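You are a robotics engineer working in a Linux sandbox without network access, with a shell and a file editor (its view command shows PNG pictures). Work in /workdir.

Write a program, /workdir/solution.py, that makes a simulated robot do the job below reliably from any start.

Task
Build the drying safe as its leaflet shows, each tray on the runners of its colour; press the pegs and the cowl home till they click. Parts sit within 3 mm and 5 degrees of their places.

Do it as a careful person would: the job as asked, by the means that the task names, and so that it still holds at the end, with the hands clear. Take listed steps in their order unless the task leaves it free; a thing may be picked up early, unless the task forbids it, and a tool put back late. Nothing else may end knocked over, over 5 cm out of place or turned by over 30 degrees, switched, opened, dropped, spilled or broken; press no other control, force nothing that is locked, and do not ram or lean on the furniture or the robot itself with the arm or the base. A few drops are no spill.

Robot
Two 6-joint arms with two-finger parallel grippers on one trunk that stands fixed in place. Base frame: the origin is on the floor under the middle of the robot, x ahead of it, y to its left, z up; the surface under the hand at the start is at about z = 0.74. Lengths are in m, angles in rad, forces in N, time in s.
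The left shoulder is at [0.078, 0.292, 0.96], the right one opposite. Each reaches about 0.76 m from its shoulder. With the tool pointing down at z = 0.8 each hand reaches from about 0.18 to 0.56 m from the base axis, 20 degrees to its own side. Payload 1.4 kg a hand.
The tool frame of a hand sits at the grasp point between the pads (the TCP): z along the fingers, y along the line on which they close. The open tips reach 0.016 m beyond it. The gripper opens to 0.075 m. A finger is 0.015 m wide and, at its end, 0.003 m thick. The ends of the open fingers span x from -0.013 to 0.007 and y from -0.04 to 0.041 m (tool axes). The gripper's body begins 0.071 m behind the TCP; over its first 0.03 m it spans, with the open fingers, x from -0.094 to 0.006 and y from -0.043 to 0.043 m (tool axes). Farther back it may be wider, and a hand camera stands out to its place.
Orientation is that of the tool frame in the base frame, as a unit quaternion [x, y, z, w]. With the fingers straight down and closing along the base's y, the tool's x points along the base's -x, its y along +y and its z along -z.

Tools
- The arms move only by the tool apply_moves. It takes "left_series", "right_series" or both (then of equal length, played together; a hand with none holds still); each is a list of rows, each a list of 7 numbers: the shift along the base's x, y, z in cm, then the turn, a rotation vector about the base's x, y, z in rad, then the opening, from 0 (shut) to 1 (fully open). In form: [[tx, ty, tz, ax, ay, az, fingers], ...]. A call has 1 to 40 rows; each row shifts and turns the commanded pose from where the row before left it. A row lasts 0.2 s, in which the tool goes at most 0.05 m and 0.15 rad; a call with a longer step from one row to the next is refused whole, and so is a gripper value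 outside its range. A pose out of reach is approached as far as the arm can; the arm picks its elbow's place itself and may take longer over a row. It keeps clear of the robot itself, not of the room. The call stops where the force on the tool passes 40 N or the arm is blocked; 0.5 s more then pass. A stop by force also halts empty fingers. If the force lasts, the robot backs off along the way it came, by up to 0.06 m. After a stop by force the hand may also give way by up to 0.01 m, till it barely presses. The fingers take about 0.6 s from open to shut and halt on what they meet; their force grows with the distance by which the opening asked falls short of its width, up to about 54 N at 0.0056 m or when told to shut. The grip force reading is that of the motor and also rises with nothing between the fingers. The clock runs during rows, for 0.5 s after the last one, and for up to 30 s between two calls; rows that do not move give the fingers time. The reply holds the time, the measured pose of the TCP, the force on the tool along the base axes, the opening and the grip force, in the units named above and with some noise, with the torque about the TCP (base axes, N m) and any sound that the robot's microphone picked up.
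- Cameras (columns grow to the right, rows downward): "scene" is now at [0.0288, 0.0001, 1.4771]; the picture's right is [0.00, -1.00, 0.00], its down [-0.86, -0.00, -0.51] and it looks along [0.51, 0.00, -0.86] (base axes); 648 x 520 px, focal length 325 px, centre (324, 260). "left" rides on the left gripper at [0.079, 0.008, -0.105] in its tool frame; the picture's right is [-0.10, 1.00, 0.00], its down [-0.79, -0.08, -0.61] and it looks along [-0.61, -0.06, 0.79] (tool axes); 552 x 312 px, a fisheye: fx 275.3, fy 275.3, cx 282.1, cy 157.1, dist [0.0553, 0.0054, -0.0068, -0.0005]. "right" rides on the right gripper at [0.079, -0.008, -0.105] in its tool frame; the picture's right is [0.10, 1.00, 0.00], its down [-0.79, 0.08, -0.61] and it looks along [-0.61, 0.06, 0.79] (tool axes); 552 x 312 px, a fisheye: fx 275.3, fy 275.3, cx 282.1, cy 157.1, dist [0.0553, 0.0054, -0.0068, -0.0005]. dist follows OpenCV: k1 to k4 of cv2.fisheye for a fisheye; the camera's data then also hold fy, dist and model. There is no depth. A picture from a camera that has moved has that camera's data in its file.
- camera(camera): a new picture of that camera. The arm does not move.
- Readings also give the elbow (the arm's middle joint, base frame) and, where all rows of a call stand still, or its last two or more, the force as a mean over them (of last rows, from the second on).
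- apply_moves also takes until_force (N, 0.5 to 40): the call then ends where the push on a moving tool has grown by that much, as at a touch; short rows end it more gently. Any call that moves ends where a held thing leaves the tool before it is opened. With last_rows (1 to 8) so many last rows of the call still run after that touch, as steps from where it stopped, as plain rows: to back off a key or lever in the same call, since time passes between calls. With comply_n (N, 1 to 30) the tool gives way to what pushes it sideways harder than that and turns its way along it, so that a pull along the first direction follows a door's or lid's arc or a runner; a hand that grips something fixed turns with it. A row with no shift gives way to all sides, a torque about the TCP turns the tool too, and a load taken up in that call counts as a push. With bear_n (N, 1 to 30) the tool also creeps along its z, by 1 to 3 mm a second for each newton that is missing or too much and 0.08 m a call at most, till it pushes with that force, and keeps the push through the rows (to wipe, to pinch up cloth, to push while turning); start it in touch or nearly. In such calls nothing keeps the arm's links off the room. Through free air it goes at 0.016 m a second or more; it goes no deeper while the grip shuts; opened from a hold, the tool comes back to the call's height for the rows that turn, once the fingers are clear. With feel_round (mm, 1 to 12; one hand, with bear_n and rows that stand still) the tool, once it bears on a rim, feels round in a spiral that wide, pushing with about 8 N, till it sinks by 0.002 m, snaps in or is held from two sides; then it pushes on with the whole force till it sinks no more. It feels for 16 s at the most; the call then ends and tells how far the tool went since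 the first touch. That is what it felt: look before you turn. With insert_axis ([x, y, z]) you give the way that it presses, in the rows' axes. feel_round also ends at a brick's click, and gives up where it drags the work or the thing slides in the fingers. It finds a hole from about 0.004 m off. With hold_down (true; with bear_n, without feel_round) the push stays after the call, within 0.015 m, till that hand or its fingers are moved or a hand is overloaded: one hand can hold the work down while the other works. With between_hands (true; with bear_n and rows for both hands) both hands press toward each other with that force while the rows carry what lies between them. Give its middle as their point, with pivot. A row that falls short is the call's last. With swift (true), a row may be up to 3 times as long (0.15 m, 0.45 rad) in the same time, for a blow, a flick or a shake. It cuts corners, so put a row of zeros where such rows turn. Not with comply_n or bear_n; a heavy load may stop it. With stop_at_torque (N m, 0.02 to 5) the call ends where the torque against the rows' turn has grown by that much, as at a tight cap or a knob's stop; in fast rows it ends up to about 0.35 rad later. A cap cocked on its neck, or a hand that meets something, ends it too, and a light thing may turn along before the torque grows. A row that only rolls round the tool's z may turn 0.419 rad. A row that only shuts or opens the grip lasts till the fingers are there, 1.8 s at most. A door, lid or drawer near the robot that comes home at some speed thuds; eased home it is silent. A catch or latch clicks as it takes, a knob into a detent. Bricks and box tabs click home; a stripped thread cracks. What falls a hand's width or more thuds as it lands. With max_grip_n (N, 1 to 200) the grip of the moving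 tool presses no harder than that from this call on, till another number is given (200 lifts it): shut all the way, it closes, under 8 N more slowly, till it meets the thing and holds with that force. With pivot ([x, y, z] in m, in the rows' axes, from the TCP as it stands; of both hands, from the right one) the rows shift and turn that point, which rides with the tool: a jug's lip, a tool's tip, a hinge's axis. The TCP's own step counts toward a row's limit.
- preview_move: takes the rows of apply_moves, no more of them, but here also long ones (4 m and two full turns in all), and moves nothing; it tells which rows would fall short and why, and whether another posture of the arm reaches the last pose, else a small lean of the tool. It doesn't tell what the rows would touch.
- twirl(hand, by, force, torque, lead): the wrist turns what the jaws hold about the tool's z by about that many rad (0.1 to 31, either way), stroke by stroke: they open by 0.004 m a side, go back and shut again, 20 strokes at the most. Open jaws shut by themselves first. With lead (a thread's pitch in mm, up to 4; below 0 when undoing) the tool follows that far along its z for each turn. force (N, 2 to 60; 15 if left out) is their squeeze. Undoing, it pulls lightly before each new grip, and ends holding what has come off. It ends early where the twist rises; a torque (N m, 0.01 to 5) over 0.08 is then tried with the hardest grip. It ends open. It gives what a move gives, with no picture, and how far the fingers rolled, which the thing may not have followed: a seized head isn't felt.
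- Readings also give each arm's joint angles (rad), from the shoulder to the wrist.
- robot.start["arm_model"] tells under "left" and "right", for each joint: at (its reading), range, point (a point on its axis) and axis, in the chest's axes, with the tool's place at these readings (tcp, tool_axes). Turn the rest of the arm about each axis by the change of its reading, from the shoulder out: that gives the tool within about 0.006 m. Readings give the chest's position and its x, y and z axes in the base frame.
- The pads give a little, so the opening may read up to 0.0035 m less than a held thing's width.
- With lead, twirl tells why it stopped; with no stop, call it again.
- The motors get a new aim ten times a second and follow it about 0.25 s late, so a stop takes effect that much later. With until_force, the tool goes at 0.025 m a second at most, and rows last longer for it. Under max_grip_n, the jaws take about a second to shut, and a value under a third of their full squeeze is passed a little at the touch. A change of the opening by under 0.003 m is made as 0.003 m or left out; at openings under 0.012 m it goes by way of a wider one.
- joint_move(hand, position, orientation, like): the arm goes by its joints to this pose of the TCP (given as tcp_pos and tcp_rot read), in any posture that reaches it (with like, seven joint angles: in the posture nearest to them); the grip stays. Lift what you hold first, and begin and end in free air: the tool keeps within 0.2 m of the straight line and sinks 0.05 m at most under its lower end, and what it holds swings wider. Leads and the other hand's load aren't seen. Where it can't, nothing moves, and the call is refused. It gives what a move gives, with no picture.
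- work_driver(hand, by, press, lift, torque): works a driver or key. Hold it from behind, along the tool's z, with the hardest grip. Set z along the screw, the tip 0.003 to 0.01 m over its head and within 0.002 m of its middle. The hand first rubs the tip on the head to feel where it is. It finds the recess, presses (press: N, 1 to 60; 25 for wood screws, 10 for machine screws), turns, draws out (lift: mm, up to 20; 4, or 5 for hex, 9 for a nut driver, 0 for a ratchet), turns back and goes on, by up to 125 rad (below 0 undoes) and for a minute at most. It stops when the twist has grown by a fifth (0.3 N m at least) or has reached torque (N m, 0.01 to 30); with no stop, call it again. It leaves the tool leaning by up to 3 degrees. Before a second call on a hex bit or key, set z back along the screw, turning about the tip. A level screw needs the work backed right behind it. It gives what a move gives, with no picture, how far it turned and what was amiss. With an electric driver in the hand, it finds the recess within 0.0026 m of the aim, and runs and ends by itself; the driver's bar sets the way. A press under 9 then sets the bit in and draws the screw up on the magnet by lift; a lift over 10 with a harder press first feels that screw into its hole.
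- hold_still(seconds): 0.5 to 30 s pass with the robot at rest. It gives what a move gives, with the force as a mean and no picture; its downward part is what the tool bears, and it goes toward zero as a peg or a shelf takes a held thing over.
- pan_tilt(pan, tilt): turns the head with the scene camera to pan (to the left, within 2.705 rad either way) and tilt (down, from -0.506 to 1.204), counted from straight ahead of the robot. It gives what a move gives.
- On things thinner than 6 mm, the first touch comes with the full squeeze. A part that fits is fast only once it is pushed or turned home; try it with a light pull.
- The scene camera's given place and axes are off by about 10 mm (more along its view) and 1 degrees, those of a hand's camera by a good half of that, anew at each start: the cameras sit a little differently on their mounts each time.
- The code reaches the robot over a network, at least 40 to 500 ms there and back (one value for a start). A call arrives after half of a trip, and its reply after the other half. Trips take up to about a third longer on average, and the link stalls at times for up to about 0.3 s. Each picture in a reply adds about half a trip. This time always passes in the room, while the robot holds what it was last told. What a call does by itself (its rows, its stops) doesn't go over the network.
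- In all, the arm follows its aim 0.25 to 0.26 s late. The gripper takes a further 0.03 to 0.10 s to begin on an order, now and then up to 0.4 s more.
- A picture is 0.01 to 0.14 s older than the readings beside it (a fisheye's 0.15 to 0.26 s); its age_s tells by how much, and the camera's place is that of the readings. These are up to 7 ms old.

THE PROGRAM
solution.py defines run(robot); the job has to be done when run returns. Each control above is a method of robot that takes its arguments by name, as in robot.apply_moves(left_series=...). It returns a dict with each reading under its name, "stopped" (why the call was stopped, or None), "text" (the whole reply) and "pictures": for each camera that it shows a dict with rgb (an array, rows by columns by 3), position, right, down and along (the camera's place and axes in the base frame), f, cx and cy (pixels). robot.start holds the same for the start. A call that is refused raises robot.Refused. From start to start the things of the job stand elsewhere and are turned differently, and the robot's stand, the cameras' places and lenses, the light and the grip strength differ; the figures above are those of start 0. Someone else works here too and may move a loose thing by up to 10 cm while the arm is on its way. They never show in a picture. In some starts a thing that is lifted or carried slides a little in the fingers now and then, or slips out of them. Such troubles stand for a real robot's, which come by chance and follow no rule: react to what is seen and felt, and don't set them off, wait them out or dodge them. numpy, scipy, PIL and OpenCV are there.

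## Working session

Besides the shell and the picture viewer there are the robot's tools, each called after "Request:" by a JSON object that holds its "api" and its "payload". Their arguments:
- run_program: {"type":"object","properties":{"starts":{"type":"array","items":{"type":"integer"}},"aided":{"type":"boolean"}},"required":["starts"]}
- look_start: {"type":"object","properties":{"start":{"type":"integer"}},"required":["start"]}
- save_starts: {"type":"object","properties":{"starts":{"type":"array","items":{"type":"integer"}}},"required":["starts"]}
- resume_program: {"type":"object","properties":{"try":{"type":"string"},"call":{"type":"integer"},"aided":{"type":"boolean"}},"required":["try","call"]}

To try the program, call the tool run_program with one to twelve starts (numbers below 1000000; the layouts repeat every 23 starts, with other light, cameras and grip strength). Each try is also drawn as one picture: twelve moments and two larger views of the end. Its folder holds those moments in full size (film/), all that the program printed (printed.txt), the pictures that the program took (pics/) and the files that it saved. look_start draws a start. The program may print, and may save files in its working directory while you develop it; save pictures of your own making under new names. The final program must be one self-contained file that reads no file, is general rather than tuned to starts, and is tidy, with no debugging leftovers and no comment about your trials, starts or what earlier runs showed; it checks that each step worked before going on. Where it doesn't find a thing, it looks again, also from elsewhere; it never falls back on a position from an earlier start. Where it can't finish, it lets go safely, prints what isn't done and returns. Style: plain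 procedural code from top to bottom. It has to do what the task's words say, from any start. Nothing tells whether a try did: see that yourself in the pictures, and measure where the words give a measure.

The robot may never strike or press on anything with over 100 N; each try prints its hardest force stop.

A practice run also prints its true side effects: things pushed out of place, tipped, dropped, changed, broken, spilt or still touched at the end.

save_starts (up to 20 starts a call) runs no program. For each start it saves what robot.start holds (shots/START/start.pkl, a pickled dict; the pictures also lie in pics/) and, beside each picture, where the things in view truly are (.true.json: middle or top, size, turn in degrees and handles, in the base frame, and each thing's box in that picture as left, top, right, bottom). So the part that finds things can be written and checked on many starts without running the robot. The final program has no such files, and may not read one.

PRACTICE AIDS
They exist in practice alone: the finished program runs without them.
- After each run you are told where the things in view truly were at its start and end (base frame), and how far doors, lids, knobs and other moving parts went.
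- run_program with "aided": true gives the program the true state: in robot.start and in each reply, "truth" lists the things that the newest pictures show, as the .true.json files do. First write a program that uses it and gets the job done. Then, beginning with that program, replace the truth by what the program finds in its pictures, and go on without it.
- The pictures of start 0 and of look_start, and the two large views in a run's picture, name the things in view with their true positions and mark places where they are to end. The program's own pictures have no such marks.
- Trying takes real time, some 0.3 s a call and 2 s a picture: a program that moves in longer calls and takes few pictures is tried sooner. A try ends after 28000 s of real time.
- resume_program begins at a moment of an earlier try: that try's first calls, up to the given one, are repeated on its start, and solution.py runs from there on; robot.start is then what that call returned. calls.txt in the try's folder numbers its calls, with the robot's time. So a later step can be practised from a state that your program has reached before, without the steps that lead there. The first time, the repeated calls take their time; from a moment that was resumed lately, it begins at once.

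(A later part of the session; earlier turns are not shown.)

```bash
cd /workdir; cat src/f_arm.py
```

```text
# ---------------------------------------------------------------- the arms' geometry

JOINTS = [0, 1, 3, 4, 5, 6]
LINK_WEIGHTS = np.array([0, 14, 10, 5, 4, 7])
WANDER = spread(0.8, 0.2)
HALF_PLAY = np.array([2.5, 6, 6, 5, 2.5, 3]) * 1e-3
STIFFNESS = np.array([80, 80, 80, 10, 10, 10])
LEAST_BEND = 0.42


def set_up_arm(world, start, hand):
    model = start["arm_model"][hand]
    chest = pose(start["chest position"], Rotation.from_matrix(np.array(start["chest axes"]).T).as_matrix())
    low, high = np.array(model["range"])[JOINTS].T
    arm = {"at": np.array(model["at"])[JOINTS], "low": low, "high": high,
           "points": carry(chest, np.array(model["point"])[JOINTS]),
           "axes": unit(np.array(model["axis"])[JOINTS]) @ chest[:3, :3].T,
           "tool": chest @ pose(model["tcp"], Rotation.from_matrix(np.array(model["tool_axes"]).T).as_matrix()),
           "grip": 1.0, "adrift": False,
           "lag": np.r_[np.zeros(6), HALF_PLAY], "lag doubt": np.diag(np.r_[HALF_PLAY, 0.4 * HALF_PLAY] ** 2)}
    world["arms"][hand] = arm
    read_arm(arm, start, hand)
    arm["aim"] = arm["q"]
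    believe(world, hand + " shoulder", pose(arm["points"][0]), spread(4, 0.5))
    believe(world, hand + " joints", np.zeros(12), np.diag(np.r_[[0.035] * 6, 0, 0.005, 0.005, 0.02, 0.02, 0.05] ** 2))
    believe(world, hand + " tool", pose(), spread(3, 0.4))
    believe(world, hand + " wander", pose(), WANDER)
    believe(world, hand + " mount", MOUNTS[hand], spread([4, 4, 7], 0.35))


def forward(arm, q):
    """The tool's pose at these joint angles, its step per joint angle, and the weight that each joint bears."""
    T, points, axes = np.eye(4), np.zeros((7, 3)), np.zeros((6, 3))
    for j, (point, axis, angle) in enumerate(zip(arm["points"], arm["axes"], q - arm["at"])):
        points[j], axes[j], R = T[:3, :3] @ point + T[:3, 3], T[:3, :3] @ axis, turn(axis * angle)
        T = T @ pose(point - R @ point, R)
    T = T @ arm["tool"]
    points[6] = carry(T, (-0.03, 0, -0.09))
    jac = np.vstack([(np.cross(axes, T[:3, 3] - points[:6]) @ T[:3, :3]).T, (axes @ T[:3, :3]).T])
    moments = np.cumsum((LINK_WEIGHTS[:, None] * (points[:6] + points[1:]) / 2)[::-1], 0)[::-1]
    lever = moments - np.cumsum(LINK_WEIGHTS[::-1])[::-1, None] * points[:6]
    return T, jac, axes[:, 1] * lever[:, 0] - axes[:, 0] * lever[:, 1]


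def read_arm(arm, reply, hand):
    """Takes over a reply's readings; the tool's place sharpens the rounded joint angles."""
    q = np.array(reply[hand + "_joint angles"])[JOINTS]
    T, jac, _ = forward(arm, q)
    off = gap(T, pose(reply[hand + "_tcp_pos"], Rotation.from_quat(reply[hand + "_tcp_rot"]).as_matrix()))
    weighted = jac.T @ inv(spread(0.1, 0.06))
    arm["q"] = q + np.linalg.solve(weighted @ jac + np.eye(6) / 5e-4 ** 2, weighted @ off)
    arm["opening"], arm["force"] = reply[hand + "_opening"], np.array(reply[hand + "_ft_force"])


def true_joints(world, hand, q):
    """Joint angles as they truly are when they read q, and the weights that bend them."""
    errors, load = world["values"][hand + " joints"], forward(world["arms"][hand], q)[2]
    return q + errors[:6] + errors[6:] * load, load


def tool_link(world, hand, q=None):
    arm = world["arms"][hand]
    angles, load = true_joints(world, hand, arm["q"] if q is None else q)
    T, steps, _ = forward(arm, angles)
    T, jac = fixed(world, pose(-arm["points"][0]) @ T)
    jac[:, world["slots"][hand + " joints"]] = np.c_[steps, steps * load]
    return chain(linked(world, hand + " shoulder"), (T, jac), linked(world, hand + " tool"), linked(world, hand + " wander"))


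def joints_for(world, hand, target, q=None, margin=0.03):
    """The joint readings near q at which the tool truly is at the target; None if that is out of reach."""
    arm, values = world["arms"][hand], world["values"]
    target = pose(arm["points"][0]) @ inv(values[hand + " shoulder"]) @ target @ inv(values[hand + " tool"] @ values[hand + " wander"])
    low, high = arm["low"] + margin, arm["high"] - margin
    low[2] = LEAST_BEND + 2 * margin
    scale = np.r_[1, 1, 1, 0.2, 0.2, 0.2]
    q, last = np.array([0, 0.6, 1.2, 0.5, 1.57, 0]) if q is None else q, np.inf
    for attempt in range(40):
        T, jac, _ = forward(arm, true_joints(world, hand, q)[0])
        off, jac = gap(T, target) * scale, jac * scale[:, None]
        if norm(off) < 2e-5:
            return q
        if attempt > 8 and norm(off) > 0.97 * last:
            break
        step, last = np.linalg.solve(jac.T @ jac + 1e-5 * np.eye(6), jac.T @ off), norm(off)
        q = np.clip(q + step * min(1, 0.35 / np.abs(step).max()), low, high)
    return None


def strain(world, hand, target):
    """How awkward a pose is for an arm: 0 with the elbow and wrist well bent, infinite out of reach."""
    q = joints_for(world, hand, target, margin=0.05)
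    if q is None:
        return np.inf
    arm = world["arms"][hand]
    to_limit = np.minimum(q - arm["low"], arm["high"] - q).min()
    return max(0, 0.95 - q[2]) + 2 * max(0, 0.25 - to_limit)


def tool_pose(position, yaw, pitch):
    """A tool pose with the fingers leaning by pitch from straight down toward the direction yaw, in degrees."""
    return pose(position, turn((0, 0, yaw * DEG)) @ turn((0, np.pi - pitch * DEG, 0)))


def shifted(T, shift):
    return pose(shift) @ T


def raised(T, height):
    return shifted(T, (0, 0, height))


def straight_path(world, hand, q, target):
    """Joint angles along the straight line from where q puts the tool to the target; None if it leaves the reach."""
    start = tool_link(world, hand, q)[0]
    step, path = gap(start, target), [q]
    n = int(max(norm(step[:3]) / 0.012, norm(step[3:]) / 0.1)) + 1
    for k in range(1, n + 1):
        path.append(joints_for(world, hand, nudge(start, step * k / n), path[-1], margin=0.01))
        if path[-1] is None:
            return None


def clearance(world, hand, T, opening, ignore=()):
    """How far the hand and its load, with the tool at T, are from the bench, the things and the other hand."""
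    points = [hand_shape(hand, round(opening / MM))["points"]]
    points += [carry(world["values"][name], shape_of(world, name)["points"][::5]) for name in children(world, hand)]
    points = carry(T, np.vstack(points))
    nearest = min(0.05, points[:, 2].min() - BENCH)
    for part, place in surroundings(world, [hand, *children(world, hand), *ignore]):
        local = carry(inv(place), points)
        low, high = bounds(part)
        local = local[((local > low.min(0) - nearest) & (local < high.max(0) + nearest)).all(1)][:, None]
        if len(local):
            outside = np.maximum(low - local, local - high)
            nearest = min(nearest, (norm(np.maximum(outside, 0), axis=-1) + np.minimum(outside.max(-1), 0)).min())
    return nearest


def shape_of(world, name):
    if name in HANDS:
        return hand_shape(name, round(world["arms"][name]["opening"] / MM))
    return SHAPES[world["things"][name]["kind"]]


def surroundings(world, ignore):
    """Shapes and poses of the hands and all known things but those to ignore."""
    return [(shape_of(world, name), pose_of(world, name)) for name in [*HANDS, *world["things"]] if name not in ignore]


# ---------------------------------------------------------------- moving

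def take_reply(world, reply):
    for hand, arm in world["arms"].items():
        before = arm["q"]
        read_arm(arm, reply, hand)
        moved = norm(arm["q"] - before)
        if moved > 0.002:
            kept = 0.97 * np.exp(-1.5 * moved)
            T, jac = linked(world, hand + " wander")
            rebase(world, hand + " wander", (nudge(pose(), kept * gap(pose(), T)), kept * jac))
            loosen(world, hand + " wander", (1 - kept ** 2) * WANDER)
            arm["lag doubt"][:6, :6] += np.diag((HALF_PLAY * min(1, 0.1 + 1.5 * moved)) ** 2)
    world["clicks"] += any(word in reply["text"] for word in ("snap", "click"))


def send(world, hand, aims, **options):
    """Commands one row for each set of joint angles. Tells whether all of them were played."""
    arm = world["arms"][hand]
    for first in range(0, len(aims), 40):
        chunk = aims[first:first + 40]
        poses = [forward(arm, q)[0] for q in [arm["aim"], *chunk]]
        rows = [[*(100 * (B[:3, 3] - A[:3, 3])), *turn_vector(B[:3, :3] @ A[:3, :3].T), arm["grip"]]
                for A, B in zip(poses[:-1], poses[1:])]
        reply = world["robot"].apply_moves(**{hand + "_series": np.round(rows, 6).tolist()}, **options)
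        take_reply(world, reply)
        if reply["stopped"] or "out of reach" in reply["text"]:
            arm["aim"], arm["adrift"] = arm["q"], True
            return False
        arm["aim"] = chunk[-1]
    return True


def paced(arm, path, stride):
    """Joint angles row by row along a path, easing in and out, with the tool going at most stride a row."""
    poses = [forward(arm, q)[0] for q in path]
    steps = np.array([gap(A, B) for A, B in zip(poses[:-1], poses[1:])])
    rows = np.maximum(norm(steps[:, :3], axis=1) / stride, norm(steps[:, 3:], axis=1) / min(0.12, 6 * stride))
    rows = np.r_[0, np.cumsum(np.maximum(rows, np.abs(np.diff(path, axis=0)).max(1) / 0.2) + 1e-9)]
    n = int(np.ceil(1.25 * rows[-1])) + 1
    t = np.linspace(0, 1, n + 1)
    share = 0.6 * t + 0.4 * t * t * (3 - 2 * t)
    return np.array([np.interp(share * rows[-1], rows, joint) for joint in np.transpose(path)]).T


def follow(world, hand, paths, stride, free=True, **options):
    """Moves along paths of joint angles. Each joint is led by the lag that its weight and friction are known to cause;
    a move through free air improves that knowledge."""
    arm = world["arms"][hand]
    aims = []
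    for path in paths:
        way, rows = np.zeros(6), paced(arm, path, stride)
        for last, q in zip(rows[:-1], rows[1:]):
            way = np.clip(way + (q - last) / 7e-4, -1, 1)
            aims.append(np.clip(q + arm["lag"][:6] + way * arm["lag"][6:], arm["low"] + 0.002, arm["high"] - 0.002))
    lead_in = paced(arm, [arm["aim"], aims[0]], 0.035)[1:-1] if norm(aims[0] - arm["aim"]) > 0.06 else []
    done = send(world, hand, [*lead_in, *aims, aims[-1], aims[-1]], **options)
    slid = np.abs(way) == 1
    if done and free and arm["adrift"]:
        arm["aim"], arm["adrift"] = arm["q"] + arm["lag"][:6] + way * arm["lag"][6:], False
    elif done and free and slid.any() and norm(gap(forward(arm, arm["q"])[0], forward(arm, rows[-1])[0])[:3]) < 0.02:
        spreading = inv(forward(arm, arm["q"])[1])[slid]
        noise = spreading @ spread(0.4, 0.12) @ spreading.T + 1e-6 * np.eye(slid.sum())
        seen = np.c_[np.eye(6), np.diag(way)][slid]
        gain = arm["lag doubt"] @ seen.T @ inv(seen @ arm["lag doubt"] @ seen.T + noise)
        arm["lag"] = arm["lag"] + gain @ ((arm["aim"] - arm["q"])[slid] - seen @ arm["lag"])
        arm["lag doubt"] = arm["lag doubt"] - gain @ seen @ arm["lag doubt"]
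    return done


def line(world, hand, targets, stride=0.015, **options):
    """Moves the tool in straight lines through the targets. Tells whether it was within reach and nothing stopped it."""
    paths, q = [], world["arms"][hand]["q"]
    for target in targets:
        paths.append(straight_path(world, hand, q, target))
        if paths[-1] is None:
            return False
        q = paths[-1][-1]
    return follow(world, hand, paths, stride, **options)


def arrive(world, hand, target, tolerance, stride=0.015):
    """Goes straight to a target and corrects till the tool is within the tolerance of it."""
    for _ in range(4):
        if not line(world, hand, [target], stride):
            return False
        if norm(gap(pose_of(world, hand), target)[:3]) < tolerance:
            return True
    return norm(gap(pose_of(world, hand), target)[:3]) < 2 * tolerance


def travel(world, hand, target):
    """Takes the hand up, across and down to a target, no higher than it needs to keep clear of things."""
    arm, start = world["arms"][hand], pose_of(world, hand)
    goal, best = joints_for(world, hand, target), None
    if goal is None:
        return False
    for height in np.r_[0, np.arange(min(start[2, 3], target[2, 3]) + 0.025, 1.07, 0.025)]:
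        up = straight_path(world, hand, arm["q"], raised(start, max(0, height - start[2, 3])))
        down = straight_path(world, hand, goal, raised(target, max(0, height - target[2, 3])))
        if up is None or down is None:
            continue
        across = np.linspace(up[-1], down[-1], int(np.abs(down[-1] - up[-1]).max() / 0.06) + 2)
        room = np.inf
        for q in across:
            room = min(room, clearance(world, hand, tool_link(world, hand, q)[0], arm["opening"]))
            if best is not None and room <= best[0]:
                break
        if best is None or room > best[0]:
            best = room, [path for path in (up, across, down[::-1]) if norm(path[-1] - path[0]) > 1e-3] or [across]
        if room > 0.018:
            break
    return best is not None and best[0] > 0 and follow(world, hand, best[1], 0.03 if children(world, hand) else 0.042)


def push(world, hand, point, force, stride):
    """Bends the soft joints so that the tool, which is held up at this point, bears straight down on it with this force,
    and eases them again in the same call."""
    arm, T = world["arms"][hand], pose_of(world, hand)
    local = T[:3, :3].T @ (0, 0, -force)
    jac = forward(arm, true_joints(world, hand, arm["q"])[0])[1]
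    bend = jac.T @ np.r_[local, np.cross(carry(inv(T), point), local)] / STIFFNESS
    rest = arm["q"] + arm["lag"][:6]
    aim = np.clip(rest + bend + np.clip(bend / 0.01, -1, 1) * arm["lag"][6:], arm["low"] + 0.01, arm["high"] - 0.01)
    n = int(norm(gap(forward(arm, rest)[0], forward(arm, aim)[0]) / [1, 1, 1, 3, 3, 3]) / stride) + 2
    rows = [*np.linspace(arm["aim"], aim, n + 1)[1:], aim, aim, aim, *np.linspace(aim, rest, n + 1)[1:], rest]
    return send(world, hand, rows, swift=stride > 0.045)


def set_grip(world, hand, opening):
    """Opens or shuts the fingers to a width in m."""
    arm = world["arms"][hand]
    if abs(arm["grip"] - opening / FULL_OPENING) > 1e-3:
        arm["grip"] = opening / FULL_OPENING
        send(world, hand, [arm["aim"]] * 3)


def park(world, hand):
    """Takes a hand to its own side, out of the scene camera's view of the bench."""
    return travel(world, hand, tool_pose((0.31, 0.37 * HANDS[hand], 1.0), 0, 20))
```

```bash
cd /workdir; cat src/g_seeing.py; cat dev/hooks.py dev/build.py dev/lg.sh
```

```text
# ---------------------------------------------------------------- finding and measuring things

SEARCH_AREA = (0.27, 0.76, -0.47, 0.47)
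LYING = spread([6, 6, 0], [0, 0, 4])
SPOTTED = spread([10, 10, 0.2], [0.1, 0.1, 5])

# Logarithms of red / green, blue / green and brightness relative to the bench, with their spreads.
COLOURS = {"bench": ((0, 0, -0.1), (0.06, 0.05, 0.6)), "root": ((0.29, -0.19, -0.29), (0.08, 0.08, 0.25)),
           "leaf": ((-0.04, -0.35, -0.05), (0.07, 0.1, 0.3)), "flower": ((0.32, -0.68, 0.1), (0.07, 0.18, 0.35)),
           "red": ((0.71, -0.16, -0.1), (0.14, 0.07, 0.35)), "white": ((0.17, -0.14, 0.7), (0.06, 0.06, 0.25)),
           "pine": ((0.33, -0.38, 0), (0.05, 0.07, 0.3)), "walnut": ((0.26, -0.2, -0.1), (0.07, 0.07, 0.3)),
           "steel": ((0.16, -0.1, 0.15), (0.05, 0.04, 0.35))}


def lattice(xs, ys):
    return np.array([(x, y) for x in xs for y in ys], float)


def border(x, y):
    return np.vstack([lattice(np.linspace(-x, x, 6), (-y, y)), lattice((-x, x), np.linspace(-y, y, 6)[1:-1])])


def pattern(world, name):
    """How a thing looks from above: groups of points (mm) with their height, colour and weight; and its symmetry."""
    if name.endswith("tray"):
        colour = name.split()[0]
        return [(border(55.5, 51.5), 12, colour, 0.45), (lattice(range(-35, 36, 14), [0]), 22, colour, 0.25),
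                (border(72, 68), 6, "bench", 0.3)], 180
    if name == "frame":
        return [(lattice(range(-60, 21, 20), (-25, 0, 25)), 13, "pine", 0.4), (border(100, 100), 0, "bench", 0.3),
                (lattice(range(-45, 46, 15), (-51, 51)), 84, "flower", 0.3)], 180
    if name == "roof":
        return [(np.vstack([border(72, 72), border(45, 45)]), 8, "red", 0.7), (border(90, 90), 4, "red", -0.4),
                (border(90, 90), 4, "bench", 0.3)], 90
    if name == "stand":
        slots = np.array([world["values"][screen][1, 3] / MM for screen in children(world, name)] or STAND_SLOTS)
        top = STAND_FLOOR + SCREEN_HEIGHT - 2
        return [(lattice(range(-54, 55, 18), slots), top, "white", 0.8), (border(80, 100), 0, "bench", 0.3),
                (lattice(range(-54, 55, 27), np.r_[slots - 12, slots + 12]), top, "white", -0.5),
                (lattice((-70, 70), slots), top, "white", -0.2)], 180 if np.allclose(slots, -slots[::-1], atol=5) else 360
    if name == "block":
        return [(lattice((-13, 0, 13), range(-36, 37, 12)), 20, "walnut", 0.55), (border(37, 60), 10, "bench", 0.45)], 180
    around = np.c_[np.cos(np.arange(12) * 30 * DEG), np.sin(np.arange(12) * 30 * DEG)]
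    return [(np.vstack([6 * around[::2], 15 * around]), 22, "steel", 0.55), (36 * around, 15, "bench", 0.45)], 0


def snap(world, camera):
    view = read_picture(world["robot"].camera(camera=camera)["pictures"][camera])
    view["camera"] = camera
    if camera in HANDS:
        view["hidden"] = finger_mask(view, camera, world["values"][camera + " mount"], world["arms"][camera]["opening"])
    return view


def camera_link(world, view):
    if view["camera"] in HANDS:
        return chain(tool_link(world, view["camera"]), linked(world, view["camera"] + " mount"))
    return chain(fixed(world, view["given"]), linked(world, "scene"))


def tones_at(view, camera, xs, ys, z):
    """Log colours that a picture shows on a level grid, and where it shows the grid at all."""
    points = carry(inv(camera), np.stack([*np.meshgrid(xs, ys, indexing="ij"), np.full((len(xs), len(ys)), z)], -1))
    pixels = project(view, points)
    shown = within(view["rgb"], pixels) & (points[..., 2] > 0.02)
    if "hidden" in view:
        shown &= sample(view["hidden"].astype(np.float32), pixels) < 0.5
    r, g, b = np.moveaxis(np.log(sample(view["soft"], pixels) + 6), -1, 0)
    return np.stack([r - g, b - g, (r + g + b) / 3], -1), shown


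def spot(world, view, name, area=SEARCH_AREA):
    """The likeliest places of a thing on the bench by its colours, best first, each with a score up to 1."""
    cell, rim = 3 * MM, 50
    xs, ys = (np.arange(low - rim * cell, high + rim * cell, cell) for low, high in (area[:2], area[2:]))
    camera = camera_link(world, view)[0]
    tones, shown = tones_at(view, camera, xs, ys, BENCH)
    if shown.sum() < 300:
        return []
    blue = (tones[..., 1] - tones[..., 0])[shown]
    bench = np.median(tones[shown][blue >= 0.6 * max(np.percentile(blue, 92), 0)], 0)
    groups, symmetry = pattern(world, name)
    maps = []
    for _, z, colour, weight in groups:
        tones, shown = tones_at(view, camera, xs, ys, BENCH + z * MM)
        mean, width = COLOURS[colour]
        likeness = np.exp(-0.35 * (((tones - bench - mean) / width) ** 2).sum(-1))
        maps.append(weight * np.where(shown, likeness, 0.15).astype(np.float32))
    yaws = np.arange(-symmetry / 2, symmetry / 2, 5) * DEG if symmetry else np.zeros(1)
    nx, ny = len(xs) - 2 * rim, len(ys) - 2 * rim
    scores = np.zeros((len(yaws), nx, ny), np.float32)
    for score, yaw in zip(scores, yaws):
        for (points, *_), likeness in zip(groups, maps):
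            for i, j in np.rint(points @ turn((0, 0, yaw))[:2, :2].T * MM / cell).astype(int) + rim:
                score += likeness[i:i + nx, j:j + ny] / len(points)
    best, places = scores.max(0), []
    grid = np.stack(np.meshgrid(xs[rim:rim + nx], ys[rim:rim + ny], indexing="ij"), -1)
    for other in children(world, None):
        if other != name:
            size = np.abs(bounds(shape_of(world, other))[1][:, :2]).max()
            best[norm(grid - pose_of(world, other)[:2, 3], axis=-1) < size + 0.01] -= 1 if other == "frame" else 0.2
    while len(places) < 3 and best.max() > 0.35:
        i, j = np.unravel_index(best.argmax(), best.shape)
        places.append((float(best[i, j]), flat(*grid[i, j], BENCH, yaws[scores[:, i, j].argmax()])))
        best[norm(grid - grid[i, j], axis=-1) < 0.03] = 0
    return places


def measure(world, view, link, part, slack, others, shown=np.ones(6)):
    """Fits a part near a link to a picture, in the six directions that are marked as shown.
    Returns the step to it, that step's covariance and the fit's quality."""
    cov = (3 * doubt(world, link) + slack + spread(0.4, 0.2)) * np.outer(shown, shown) + spread(0.01, 0.01)
    found = fit(view, part, link[0], cov, others)
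    if found is None:
        return np.zeros(6), np.eye(6), 0.0
    step, noise = gap(link[0], found["pose"]) * shown, inv(found["info"] * np.outer(shown, shown) + 4 * np.eye(6))
    step += noise @ (np.linalg.solve(cov, step) * shown)
    stretch = np.r_[inv(link[0])[:3, 3], 0, 0, 0] * 0.5 * MM / norm(np.ptp(part["points"], axis=0))
    return step, noise * (0.3 + found["count"] / 400) + np.outer(stretch, stretch) + spread(0.08, 0.03), found["quality"]


def slack_of(world, name):
    """How a thing may have shifted unseen: on the bench, in its holder, or between the fingers."""
    parent = world["things"][name]["parent"]
    if name == "frame":
        return np.zeros((6, 6))
    if parent in HANDS:
        to_part = adjoint(inv(world["values"][name]))
        return to_part @ spread([2.5, 0.1, 2.5], [0.1, 3, 0.1]) @ to_part.T
    return LYING if parent is None else spread(1, 0.5)


def see(world, view, name, least=0.38):
    """Measures a thing in a picture, if it shows near where it is believed to be."""
    part, riders = shape_of(world, name), children(world, name) if name in ("stand", "block") else []
    for rider in riders:
        part = joined(part, shape_of(world, rider), world["values"][rider][:3, 3])
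    to_camera = backward(camera_link(world, view))
    link = chain(to_camera, link_of(world, name))
    others = [(other, to_camera[0] @ place) for other, place in surroundings(world, [name, view["camera"], *riders])]
    others = [(other, T) for other, T in others if norm(np.cross(T[:3, 3], unit(link[0][:3, 3]))) < 0.25]
    edge_on = name.endswith("screen") and abs(unit(inv(link[0])[:3, 3])[1]) < 0.2
    shown = np.array([0, 1, 0, 1, 0, 1] if edge_on else [1, 1, 1, 1, 1, len(part["low"]) > 0])
    step, noise, quality = measure(world, view, link, part, slack_of(world, name), others, shown)
    if quality < least and world["things"][name]["parent"] in HANDS:
        step, noise, quality = measure(world, view, link, part, 12 * slack_of(world, name), others, shown)
        quality -= 0.08
    if quality < least:
        return False
    if surprise(world, link, step, noise) > 25:
        loosen(world, name, 4 * slack_of(world, name))
    if surprise(world, link, step, noise) > 25 and view["camera"] in HANDS:
        loosen(world, view["camera"] + " wander", 3 * WANDER)
    learn(world, link, step, noise)
    return True


def calibrate_mount(world, hand):
    """Learns from the outline of the open fingers how the hand's camera sits."""
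    view = snap(world, hand)
    del view["hidden"]
    link = backward(linked(world, hand + " mount"))
    step, noise, quality = measure(world, view, link, finger_shape(hand, world["arms"][hand]["opening"]), 0, ())
    if quality > 0.45:
        learn(world, link, step, noise + spread(0.1, 0.1))
    return quality > 0.45


def watch(world, hand, point, yaw, distance=0.22, slope=35):
    """Brings a hand's camera to look at a point in the direction yaw and down by slope (degrees), or nearly so."""
    options = [(abs(dy) / 15 + abs(ds) / 10 + abs(dd) / 0.03, yaw + dy, slope + ds, distance + dd)
               for dy in (0, 15, -15, 30, -30, 50, -50) for ds in (0, -10, 10, -20) for dd in (0, 0.03, 0.07)]
    for _, way, down, far in sorted(options):
        T = tool_pose((0, 0, 0), way, 66 - down)
        sight = np.r_[np.cos(down * DEG) * np.array([np.cos(way * DEG), np.sin(way * DEG)]), -np.sin(down * DEG)]
        T = shifted(T, point - far * sight - carry(T, MOUNTS[hand][:3, 3]))
        if down > 5 and strain(world, hand, T) < 0.15 and \
                clearance(world, hand, T, world["arms"][hand]["opening"]) > 0.025 and travel(world, hand, T):
            return True
    return False


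def bearing(world, hand, point):
    """The direction from a hand's shoulder to a point, in degrees."""
    way = point - world["arms"][hand]["points"][0]
    return np.arctan2(way[1], way[0]) / DEG


def hand_for(world, name):
    """The hand on whose side of the frame a thing is."""
    return "left" if pose_of(world, name)[1, 3] > pose_of(world, "frame")[1, 3] else "right"


def see_again(world, view, name):
    """Measures a thing on the bench, also if it has been moved within the picture."""
    if see(world, view, name):
        return True
    x, y = pose_of(world, name)[:2, 3]
    before = world["values"][name]
    for _, T in spot(world, view, name, (x - 0.15, x + 0.15, y - 0.15, y + 0.15)):
        put(world, name, None, facing(T, yaw_of(before), pattern(world, name)[1]), SPOTTED)
        if see(world, view, name, least=0.45):
            return True
    put(world, name, None, before, SPOTTED)
    return False


def facing(T, yaw, symmetry):
    """Of the poses that look like T, the one whose yaw is nearest to this one; symmetry is in degrees, 0 if round."""
    off = (yaw - yaw_of(T) + np.pi) % (2 * np.pi) - np.pi
    return T @ flat(0, 0, 0, np.round(off / (symmetry * DEG)) * symmetry * DEG if symmetry else off)


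def inspect(world, name):
    """Looks at a thing on the bench from close by. Tells whether it is there."""
    hand = hand_for(world, name)
    for aside in (0, -25 * HANDS[hand]):
        point = carry(pose_of(world, name), (0, 0, 0.05 if name == "stand" else 0.01))
        if watch(world, hand, point, bearing(world, hand, point) + aside, 0.25 if name == "stand" else 0.21):
            if see_again(world, snap(world, hand), name):
                return True
    return False


def overviews(world):
    """Pictures of the bench: from the head with the hands out of the way, then from the hands."""
    for hand in HANDS:
        park(world, hand)
    yield snap(world, "scene")
    for x in (0.55, 0.38):
        for y in (0.3, 0.1, -0.15, -0.33):
            hand, point = "left" if y > 0 else "right", np.array([x, y, BENCH])
            if watch(world, hand, point, bearing(world, hand, point), 0.33, 45):
                yield snap(world, hand)
                park(world, hand)


def find(world, name):
    """Makes sure where a thing on the bench is: looks where it was last, then searches the whole bench."""
    if name in world["things"] and inspect(world, name):
        return True
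    tried = []
    for view in overviews(world):
        for score, T in spot(world, view, name):
            if score > 0.5 and all(norm(T[:2, 3] - place) > 0.02 for place in tried):
                tried.append(T[:2, 3])
                enter(world, name, T)
                if inspect(world, name):
                    return True
    return False


def enter(world, name, T):
    """Notes a thing that has been spotted on the bench, and what it carries when it is first seen."""
    first = name not in world["things"]
    put(world, name, None, T if first else facing(T, yaw_of(pose_of(world, name)), pattern(world, name)[1]), SPOTTED)
    if first and name == "stand":
        for number, y in enumerate(STAND_SLOTS, 1):
            put(world, f"{number}. screen", name, flat(0, y * MM, STAND_FLOOR * MM), spread([1.5, 0.4, 0.3], [0.6, 0.2, 0.4]))
    if first and name == "block":
        for number, y in enumerate((-24, 24), 1):
            put(world, f"{number}. peg", name, flat(0, y * MM, 2 * MM), spread(0.4, 0.7))


# ======== development hooks ========
import pickle, time, os
np.set_printoptions(precision=1, suppress=True, linewidth=200)
DEV = {"calls": 0, "log": open("log.txt", "w"), "views": [], "t0": time.time(), "clock": 0, "truth": None, "moves": [], "depth": 0}
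def L(*a): print(f"[{DEV['calls']}|{DEV['clock']:.0f}]", "  " * DEV["depth"], *a, file=DEV["log"], flush=True)
def mmdeg(s): return (np.asarray(s) * np.r_[[1e3] * 3, [1 / DEG] * 3]).round(1)
class Spy:
    def __init__(s, r): s.r = r; s.start = r.start; s.Refused = r.Refused
    def __getattr__(s, n):
        f = getattr(s.r, n)
        def g(**k):
            DEV["calls"] += 1
            try: r = f(**k)
            except Exception as e: L("REFUSED", n, e); raise
            DEV["clock"] = r.get("clock", DEV["clock"]); DEV["truth"] = r.get("truth") or DEV["truth"]
            if n != "camera":
                DEV["reply"] = r
                extra = [x for x in r["text"].split("\n") if not x.startswith(("left_", "right_", "chest", "head", "clock", "left joints", "right joints", "stops so far"))]
                if extra: L("TEXT", extra)
            return r
        return g
def wrap(name, after=None, before=None):
    f = globals()[name]
    def g(*a, **k):
        if before: before(*a, **k)
        DEV["depth"] += bool(before); r = f(*a, **k); DEV["depth"] -= bool(before)
        if after: after(r, *a, **k)
        return r
    globals()[name] = g
def _snap(r, world, camera): r["call"] = DEV["calls"]
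def _measure(r, world, view, link, part, slack, others, shown=None): DEV["m"] = (r, link[0], surprise(world, link, r[0], r[1]), part)
def _see(r, world, view, name, least=0):
    (step, noise, q), T, chi, part = DEV["m"]
    L("see", view["camera"][0], name, "OK" if r else "NO", f"q{q:.2f} chi{chi:.0f}", mmdeg(step), "sd", mmdeg(np.sqrt(np.diag(noise))).clip(0, 99))
    DEV["views"].append((view["call"], view["camera"], name, T, nudge(T, step), q, r, {k: view[k] for k in ("f", "cx", "cy", "dist")}, children(world, name) if name in ("stand", "block") else None))
def _follow(r, world, hand, paths, stride, free=True, **k):
    arm = world["arms"][hand]; A, B = forward(arm, paths[-1][-1])[0], forward(arm, arm["q"])[0]; S = forward(arm, paths[0][0])[0]
    e = np.r_[B[:3, 3] - A[:3, 3], turn_vector(B[:3, :3] @ A[:3, :3].T)]
    L("move", hand[0], "" if r else "STOPPED", (A[:3, 3] * 1e3).round(), "by", (A[:3, 3] - S[:3, 3]) * 1e3, "err", mmdeg(e), "F", arm["force"], f"op{arm['opening']*1e3:.1f}")
    DEV["moves"].append((hand, paths[0][0], paths[-1][-1], arm["q"], arm["aim"], arm["lag"], free))
def _off(world, name, local): return mmdeg(gap(local, on_site(world, name)))
wrap("snap", _snap); wrap("measure", _measure); wrap("see", _see); wrap("follow", _follow)
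wrap("calibrate_mount", lambda r, world, hand: L("mount", hand, r, round(DEV["m"][0][2], 2), mmdeg(gap(MOUNTS[hand], world["values"][hand + " mount"]))))
wrap("plan_grip", lambda r, world, hand, name, *a, **k: L("plan", hand, name, r and ((r[0][:3, 3] * 1e3), "pitch", round(np.degrees(np.arccos(-r[0][2, 2]))), "yaw", round(np.degrees(np.arctan2(-r[0][0, 1], r[0][1, 1]))))))
wrap("align", lambda r, world, hand, name, local, *a: L("=align", r, _off(world, name, local), round(misfit(world, name, local), 1)), lambda *a: L("align"))
wrap("advance", lambda r, world, hand, name, local, *a: L("=advance", round(r * 1e3, 1), _off(world, name, local)))
wrap("observe", lambda r, world, name, *a: L("=observe", r, name, mmdeg(gap(pose(), on_site(world, name))), "sd", (np.sqrt(np.diag(doubt(world, relative(world, name, site_of(name))))) * np.r_[[1e3] * 3, [57] * 3]).round(2).tolist()))
wrap("spot", lambda r, world, view, name, *a: L("spot", view["camera"], name, [(round(s, 2), *(T[:2, 3] * 1e3).round().tolist(), round(yaw_of(T) / DEG)) for s, T in r]))
for _n in ("travel", "watch"): wrap(_n, lambda r, *a, _n=_n, **k: None if r else L(_n, "FAILED"))
for _n in ("find", "take", "lift", "let_go", "set_grip"): wrap(_n, lambda r, world, *a, _n=_n, **k: r is None or L("=" + _n, r), lambda world, *a, _n=_n, **k: L(_n, *[x for x in a if isinstance(x, (str, float, int))]))
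wrap("push", lambda r, world, hand, point, force, stride: L("push", r, force, "F", world["arms"][hand]["force"], "tcp", pose_of(world, hand)[:3, 3] * 1e3, "pitch", round(np.degrees(np.arccos(-pose_of(world, hand)[2, 2])), 1), f"op{world['arms'][hand]['opening']*1e3:.1f}"))
for _n in ("lower_in", "bring_over", "press_home"): wrap(_n, lambda r, world, *a, _n=_n, **k: L("=" + _n, r), lambda world, *a, _n=_n, **k: L(_n))
def save(world, tag):
    pickle.dump(({k: v for k, v in world.items() if k != "robot"}, DEV["calls"]), open(f"ck_{tag}.pkl".replace(" ", "_"), "wb"))
wrap("press_home", None, lambda world, hand, name, *a: save(world, "press " + name))
def _step(title, f):
    def g(world):
        if title == STOP: return False
        save(world, title); L("#### STEP", title, f"real {time.time() - DEV['t0']:.0f}s cpu {time.process_time():.0f}s"); return f(world)
    return g
STEPS = [(t, _step(t, f)) for t, f in STEPS]
def run(robot):
    spy = Spy(robot)
    try:
        if RESUME:
            world, DEV["calls"] = pickle.loads(RESUME); world["robot"] = spy
            for a in world["arms"].values(): a.setdefault("adrift", False)
        else: world = set_up(spy)
        build(world)
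        save(world, "end"); L("END", world["done"], f"real {time.time() - DEV['t0']:.0f}s cpu {time.process_time():.0f}s")
    finally:
        pickle.dump((DEV["views"], DEV["moves"]), open("views.pkl", "wb"))
"""build.py final | dev [stop=TITLE] [resume=runs/.../ck_x.pkl] [extra=file]"""
import sys,glob,pickle
o=dict(a.split('=',1) for a in sys.argv[2:])
s=''.join(open(f).read() for f in sorted(glob.glob('/workdir/src/*.py')))
if sys.argv[1]=='dev':
    r=open(o['resume'],'rb').read() if 'resume' in o else None
    if r: print('resume at call',pickle.loads(r)[1])
    s+=f"\nSTOP = {o.get('stop')!r}\nRESUME = {r!r}\n"
    if 'extra' in o: s+=open(o['extra']).read()
    s+=open('/workdir/dev/hooks.py').read()
compile(s,'solution.py','exec'); open('/workdir/solution.py','w').write(s)
#!/bin/bash
# lg.sh run from to [regex]   : log lines of calls from..to
awk -v a=$2 -v b=$3 '{split(substr($1,2),p,"|"); if(p[1]>=a&&p[1]<=b) print}' /workdir/runs/$1/log.txt | grep -E "${4:-.}" | sed -E 's/ +/ /g; s/\[ /[/g; s/\. / /g; s/\.\]/]/g; s/\|[0-9]+\]/]/; s/ sd \[[^]]*\]$//' | cut -c1-150
```

```bash
cd /workdir; cat src/c_edges.py; cat dev/ov.py dev/ed.py; python dev/build.py dev
```

```text
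# ---------------------------------------------------------------- fitting shapes to pictures

def shape(boxes=(), lathes=(), holes=(), step=2.0):
    """A part made of boxes (x0, x1, y0, y1, z0, z1, paint), upright lathed pieces (x, y, [(z, radius), ...], paint)
    and round holes (x, y, z, radius), all in mm, with points along its edges."""
    blocks = np.array([b[:6] for b in boxes], float).reshape(-1, 3, 2)
    low, high = blocks.min(2) * MM, blocks.max(2) * MM
    paints = np.array([b[6] for b in boxes], int)
    lathes = [(np.array([x, y]) * MM, np.array(profile, float) * MM, paint) for x, y, profile, paint in lathes]
    eye, points, along, out = np.eye(3), [], [], []
    corners = np.array([(1, 1), (-1, 1), (-1, -1), (1, -1)])
    for lo, hi in zip(low, high):
        for a in range(3):
            b, c = (a + 1) % 3, (a + 2) % 3
            n = max(1, int((hi[a] - lo[a]) / (step * MM)))
            around = corners[:, :1] * eye[b] + corners[:, 1:] * eye[c]
            for sign in around:
                p = (lo + hi) / 2 + sign * (hi - lo) / 2 + np.outer((np.arange(n) + 0.5) / n - 0.5, eye[a]) * (hi - lo)
                probes = (p[:, None] + around * 0.1 * MM)[:, :, None]
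                fill = (((probes > low) & (probes < high)).all(-1) * (paints + 1)).max(-1)
                smooth = ((fill == fill[:, [1, 0, 3, 2]]).all(1)) | ((fill == fill[:, [3, 2, 1, 0]]).all(1))
                keep = ~smooth & (fill == 0).any(1)
                points.append(p[keep])
                along.append(np.tile(eye[a], (keep.sum(), 1)))
                out.append(unit((fill[keep] == 0) @ around))
    circles = [(np.r_[c, z], r) for c, profile, _ in lathes for z, r in profile if r > MM]
    for centre, r in circles + [(np.array(h[:3]) * MM, h[3] * MM) for h in holes]:
        a = np.linspace(0, 2 * np.pi, max(12, int(2 * np.pi * r / (0.7 * step * MM))), endpoint=False)
        radial = np.c_[np.cos(a), np.sin(a), 0 * a]
        points.append(centre + r * radial)
        along.append(np.cross(eye[2], radial))
        out.append(radial + eye[2] * 0.7)
    return {"low": low, "high": high, "paints": paints, "lathes": lathes, "step": step * MM,
            "points": np.vstack(points), "along": np.vstack(along), "out": np.vstack(out)}


def blocked(part, points, eye):
    """Which points have the part between them and the eye; all in the part's axes."""
    ray = eye - points
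    hit = np.zeros(len(points), bool)
    if len(part["low"]):
        near, far = 0.0, 1.0
        for a in range(3):
            rate = (1 / np.where(np.abs(ray[:, a]) < 1e-9, 1e-9, ray[:, a]))[:, None]
            t0, t1 = (part["low"][:, a] - points[:, a, None]) * rate, (part["high"][:, a] - points[:, a, None]) * rate
            near, far = np.maximum(near, np.minimum(t0, t1)), np.minimum(far, np.maximum(t0, t1))
        hit |= (near < far).any(1)
    way = unit(ray)
    for centre, profile, _ in part["lathes"]:
        middle = np.r_[centre, (profile[0, 0] + profile[-1, 0]) / 2]
        size = np.hypot(profile[:, 1].max(), profile[-1, 0] - middle[2])
        t = ((middle - points) * way).sum(1)
        close = np.flatnonzero(norm(points + way * t[:, None] - middle, axis=1) < size)
        t = np.maximum(t[close, None] + np.linspace(-size, size, 50), 0)
        p = points[close, None] + way[close, None] * t[..., None]
        radius = np.interp(p[..., 2], profile[:, 0], profile[:, 1], left=0, right=0)
        hit[close] |= (norm(p[..., :2] - centre, axis=-1) < radius).any(1)
    return hit


def outlines(part, eye):
    """Points, directions and outward directions of the part's edges, with the flanks of its lathed pieces."""
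    points, along, out = [part["points"]], [part["along"]], [part["out"]]
    for centre, profile, _ in part["lathes"]:
        d = eye[:2] - centre
        for (z0, r0), (z1, r1) in zip(profile[:-1], profile[1:]):
            if z1 - z0 < 0.5 * MM:
                continue
            slope = (r1 - r0) / (z1 - z0)
            cosine = (r0 + slope * (eye[2] - z0)) / (norm(d) + 1e-9)
            if abs(cosine) > 0.98:
                continue
            n = max(1, int(np.hypot(z1 - z0, r1 - r0) / (0.6 * part["step"])))
            s = ((np.arange(n) + 0.5) / n)[:, None]
            for side in (-1, 1):
                a = np.arctan2(d[1], d[0]) + side * np.arccos(cosine)
                radial = np.array([np.cos(a), np.sin(a), 0])
                p0, p1 = np.r_[centre, z0] + r0 * radial, np.r_[centre, z1] + r1 * radial
                points.append(p0 + s * (p1 - p0))
                along.append(np.tile(unit(p1 - p0), (n, 1)))
                out.append(np.tile(unit(radial - [0, 0, slope]), (n, 1)))
    return np.vstack(points), np.vstack(along), np.vstack(out)


def seen_edges(view, part, T, others=()):
    """The edge points of a part at pose T (camera's axes) that show in a view, and their directions."""
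    eye = inv(T)[:3, 3]
    points, along, out = outlines(part, eye)
    pixels = project(view, carry(T, points))
    keep = within(view["rgb"], pixels, 3) & (carry(T, points)[:, 2] > 0.02)
    keep &= norm(np.cross(along, unit(eye - points)), axis=1) > 0.15
    if "hidden" in view:
        keep[keep] = ~view["hidden"][tuple(np.round(pixels[keep, ::-1]).astype(int).T)]
    lifted = points + 0.25 * MM * out
    keep[keep] = ~blocked(part, lifted[keep], eye)
    for other, place in others:
        keep[keep] = ~blocked(other, carry(inv(place) @ T, lifted[keep]), inv(place)[:3, 3])
    return points[keep], along[keep]


def edge_geometry(view, T, points, along):
    """Pixels and normals of edge points, and how far each moves along its normal for a step of the pose."""
    p = carry(T, points)
    pixels = project(view, p)
    rate = np.stack([(project(view, p + T[:3, a] * 1e-5) - pixels) * 1e5 for a in range(3)], -1)
    tangent = unit((rate * along[:, None]).sum(-1))
    normals = np.c_[-tangent[:, 1], tangent[:, 0]]
    shift = (rate * normals[..., None]).sum(1)
    return pixels, normals, np.c_[shift, np.cross(points, shift)]


def edge_peaks(view, pixels, normals, reach):
    """Offsets and firmness (0 where there is none) of the picture's edges along each normal, every half pixel."""
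    s = np.arange(-2 * reach - 1, 2 * reach + 2) / 2
    lines = pixels[:, None] + normals[:, None] * s[:, None]
    tangent = np.c_[normals[:, 1], -normals[:, 0]][:, None]
    tones = sum(sample(view["soft"], lines + k * tangent) for k in (-1.3, 0, 1.3)) / 3
    change = tones[:, 2:] - tones[:, :-2]
    grey = change.mean(-1, keepdims=True)
    e = np.sqrt(grey[..., 0] ** 2 + 3 * ((change - grey) ** 2).mean(-1))
    a, b, c = e[:, :-2], e[:, 1:-1], e[:, 2:]
    contrast = b / (tones[:, 2:-2].mean(-1) + 30)
    peak = (b > a) & (b >= c) & (contrast > 0.018) & within(view["rgb"], lines[:, 2:-2], 2)
    offsets = s[2:-2] + peak * 0.25 * (c - a) / np.maximum(2 * b - a - c, 1e-9)
    return offsets, peak * contrast ** 2 / (contrast ** 2 + 0.055 ** 2)


def best_steps(view, T, points, along, cov, rng, count):
    """The likeliest steps from T, found by annealed random search over how well the edges agree."""
    pixels, normals, jac = edge_geometry(view, T, points, along)
    root = np.linalg.cholesky(cov + 1e-14 * np.eye(6))
    moves = jac @ root
    sigma = max(np.sqrt((moves ** 2).sum(1).mean()), 0.5)
    reach = int(np.clip(3.5 * sigma, 5, 45))
    _, firm = edge_peaks(view, pixels, normals, reach)
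    first = np.arange(len(points))[:, None] * firm.shape[1]
    values, vectors = np.linalg.eigh(moves.T @ moves / len(points))
    z = np.c_[np.zeros(6), rng.normal(size=(6, 1500))]
    blur = np.clip(sigma / 3, 1.0, 4.0)
    while True:
        table = gaussian_filter1d(firm, 2 * blur, axis=1, mode="constant") * 5 * blur
        table = np.tanh(table)
        table = (table - gaussian_filter1d(table, 8 * blur, axis=1)).ravel()
        stride = vectors / np.sqrt(values / blur ** 2 + 3)
        for _ in range(3):
            index = np.clip(np.rint(2 * (moves @ z + reach) - 1), 0, firm.shape[1] - 1).astype(int)
            score = table[first + index].sum(0) / np.sqrt(len(points)) - 0.06 * (z ** 2).sum(0)
            z = z[:, np.argsort(-score)]
            kept = []
            left = np.ones(z.shape[1], bool)
            while left.any() and len(kept) < 12:
                kept.append(z[:, np.argmax(left)])
                left &= (values[:, None] * (vectors.T @ (z - kept[-1][:, None])) ** 2).sum(0) > (1.5 * blur) ** 2
            kept = np.array(kept).T
            z = np.c_[kept, np.repeat(kept, 50, 1) + 0.6 * stride @ rng.normal(size=(6, 50 * kept.shape[1]))]
        if blur <= 1.0:
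            return (root @ kept[:, :count]).T
        blur = max(1.0, blur / 1.7)


def settle(view, T, points, along, prior, cov):
    """Draws the pose to the nearest edges. Returns it with its information matrix and the matches' firmness."""
    weight = inv(cov + 1e-14 * np.eye(6))
    rows = np.arange(len(points))
    for width in (2.0, 1.5, 1.2, 0.9, 0.7, 0.7):
        pixels, normals, jac = edge_geometry(view, T, points, along)
        offsets, firm = edge_peaks(view, pixels, normals, 5)
        like = firm * np.exp(-0.5 * (offsets / width) ** 2)
        best = like.argmax(1)
        w, r = like[rows, best], offsets[rows, best]
        info = (jac.T * w) @ jac
        T = nudge(T, np.linalg.solve(info + weight, (jac.T * w) @ r + weight @ gap(T, prior)))
    return T, info, w, r


def fit(view, part, prior, cov, others=()):
    """The pose of a part in the camera's axes, near a prior with this covariance; None if too little of it shows."""
    rng = np.random.default_rng(0)
    points, along = seen_edges(view, part, prior, others)
    if len(points) < 15:
        return None
    some = rng.permutation(len(points))[:450]
    best = None
    for step in best_steps(view, prior, points[some], along[some], cov, rng, 4):
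        T, _, w, _ = settle(view, nudge(prior, step), points[some], along[some], prior, cov)
        off = gap(prior, T)
        score = w.sum() / np.sqrt(len(w)) - 0.06 * off @ np.linalg.solve(cov + 1e-14 * np.eye(6), off)
        if best is None or score > best[0]:
            best = score, T
    points, along = seen_edges(view, part, best[1], others)
    if len(points) < 15:
        return None
    T, info, w, r = settle(view, best[1], points, along, prior, cov)
    return {"pose": T, "info": info, "quality": w.mean(), "count": len(w)}


def bounds(part):
    """Low and high corners of boxes that enclose a part."""
    low = [np.r_[centre - profile[:, 1].max(), profile[0, 0]] for centre, profile, _ in part["lathes"]]
    high = [np.r_[centre + profile[:, 1].max(), profile[-1, 0]] for centre, profile, _ in part["lathes"]]
    return np.array([*part["low"], *low]), np.array([*part["high"], *high])


def joined(part, other, shift):
    """A part together with another one that stands shifted in its axes."""
    both = {key: np.vstack([part[key], other[key] + shift]) for key in ("low", "high", "points")}
    both.update({key: np.vstack([part[key], other[key]]) for key in ("along", "out")})
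    lathes = [(centre + shift[:2], profile + [shift[2], 0], paint) for centre, profile, paint in other["lathes"]]
    return {**part, **both, "lathes": part["lathes"] + lathes}
"""ov.py cols size run:call[:name[:raw]] ... -> out/a.png ; fitted edges of all things seen in that picture, cropped to name"""
from util import *
G=globals(); loadsrc(G,['a_geometry','c_edges','d_parts'])
import functools
@functools.lru_cache(None)
def picmap(run):
    calls=[int(l.split()[0]) for l in open(f'/workdir/runs/{run}/calls.txt') if l.split()[-1]=='camera']
    fs=sorted(glob.glob(f'/workdir/runs/{run}/pics/*.png'),key=lambda f:int(os.path.basename(f).split('_')[0]))
    return dict(zip(calls[::-1],fs[::-1]))
def picfile(run,call): return picmap(run)[call]
def load(run,call):
    V=[v for v in pickle.load(open(f'/workdir/runs/{run}/views.pkl','rb'))[0] if v[0]==call]
    fs=[picfile(run,call)]; rgb=cv2.imread(fs[0])[...,::-1].astype(np.float32)
    view={'rgb':rgb,'soft':cv2.GaussianBlur(rgb,(0,0),0.6),'dist':None if 'scene' in fs[0] else 1}
    if V: view.update(V[0][7])
    return view,V
if __name__=='__main__':
    cols,size=int(sys.argv[1]),int(sys.argv[2]); ims=[]
    for a in sys.argv[3:]:
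        a=a.split(':'); view,V=load(a[0],int(a[1])); name=a[2] if len(a)>2 else None
        V=sorted(V,key=lambda v:not(name and name in v[2])); items=[(SHAPES[v[2].split()[-1]],v[4]) for v in V]
        if len(a)>3 and items:
            p=(project(view,carry(items[0][1],items[0][0]['points']))); lo=np.maximum(p.min(0)-15,0).astype(int); hi=(p.max(0)+15).astype(int)
            im=cv2.resize(view['rgb'][lo[1]:hi[1],lo[0]:hi[0]].astype(np.uint8),None,fx=4,fy=4,interpolation=cv2.INTER_CUBIC)[::-1,::-1]
        else: im=overlay(G,view,items,3,crop=1 if name else None)
        ims.append(im)
    sheet(ims,cols,'/workdir/out/a.png',(size,size if any(':'in a[a.index(':')+1:] for a in sys.argv[3:]) else size*0.6),[a[4:] for a in sys.argv[3:]])
import re
def sub(f,a,b,n=1):
    f='/workdir/'+f; s=open(f).read(); assert s.count(a)>=1,(f,a); open(f,'w').write(s.replace(a,b) if n==0 else s.replace(a,b,n))
def subf(f,name,new):
    f='/workdir/'+f; s=open(f).read(); i=s.index('def '+name+'('); j=re.search(r'\n\n\n|\Z',s[i:]).start()+i
    open(f,'w').write(s[:i]+new.strip('\n')+(s[j:] if j<len(s) else '\n'))
```

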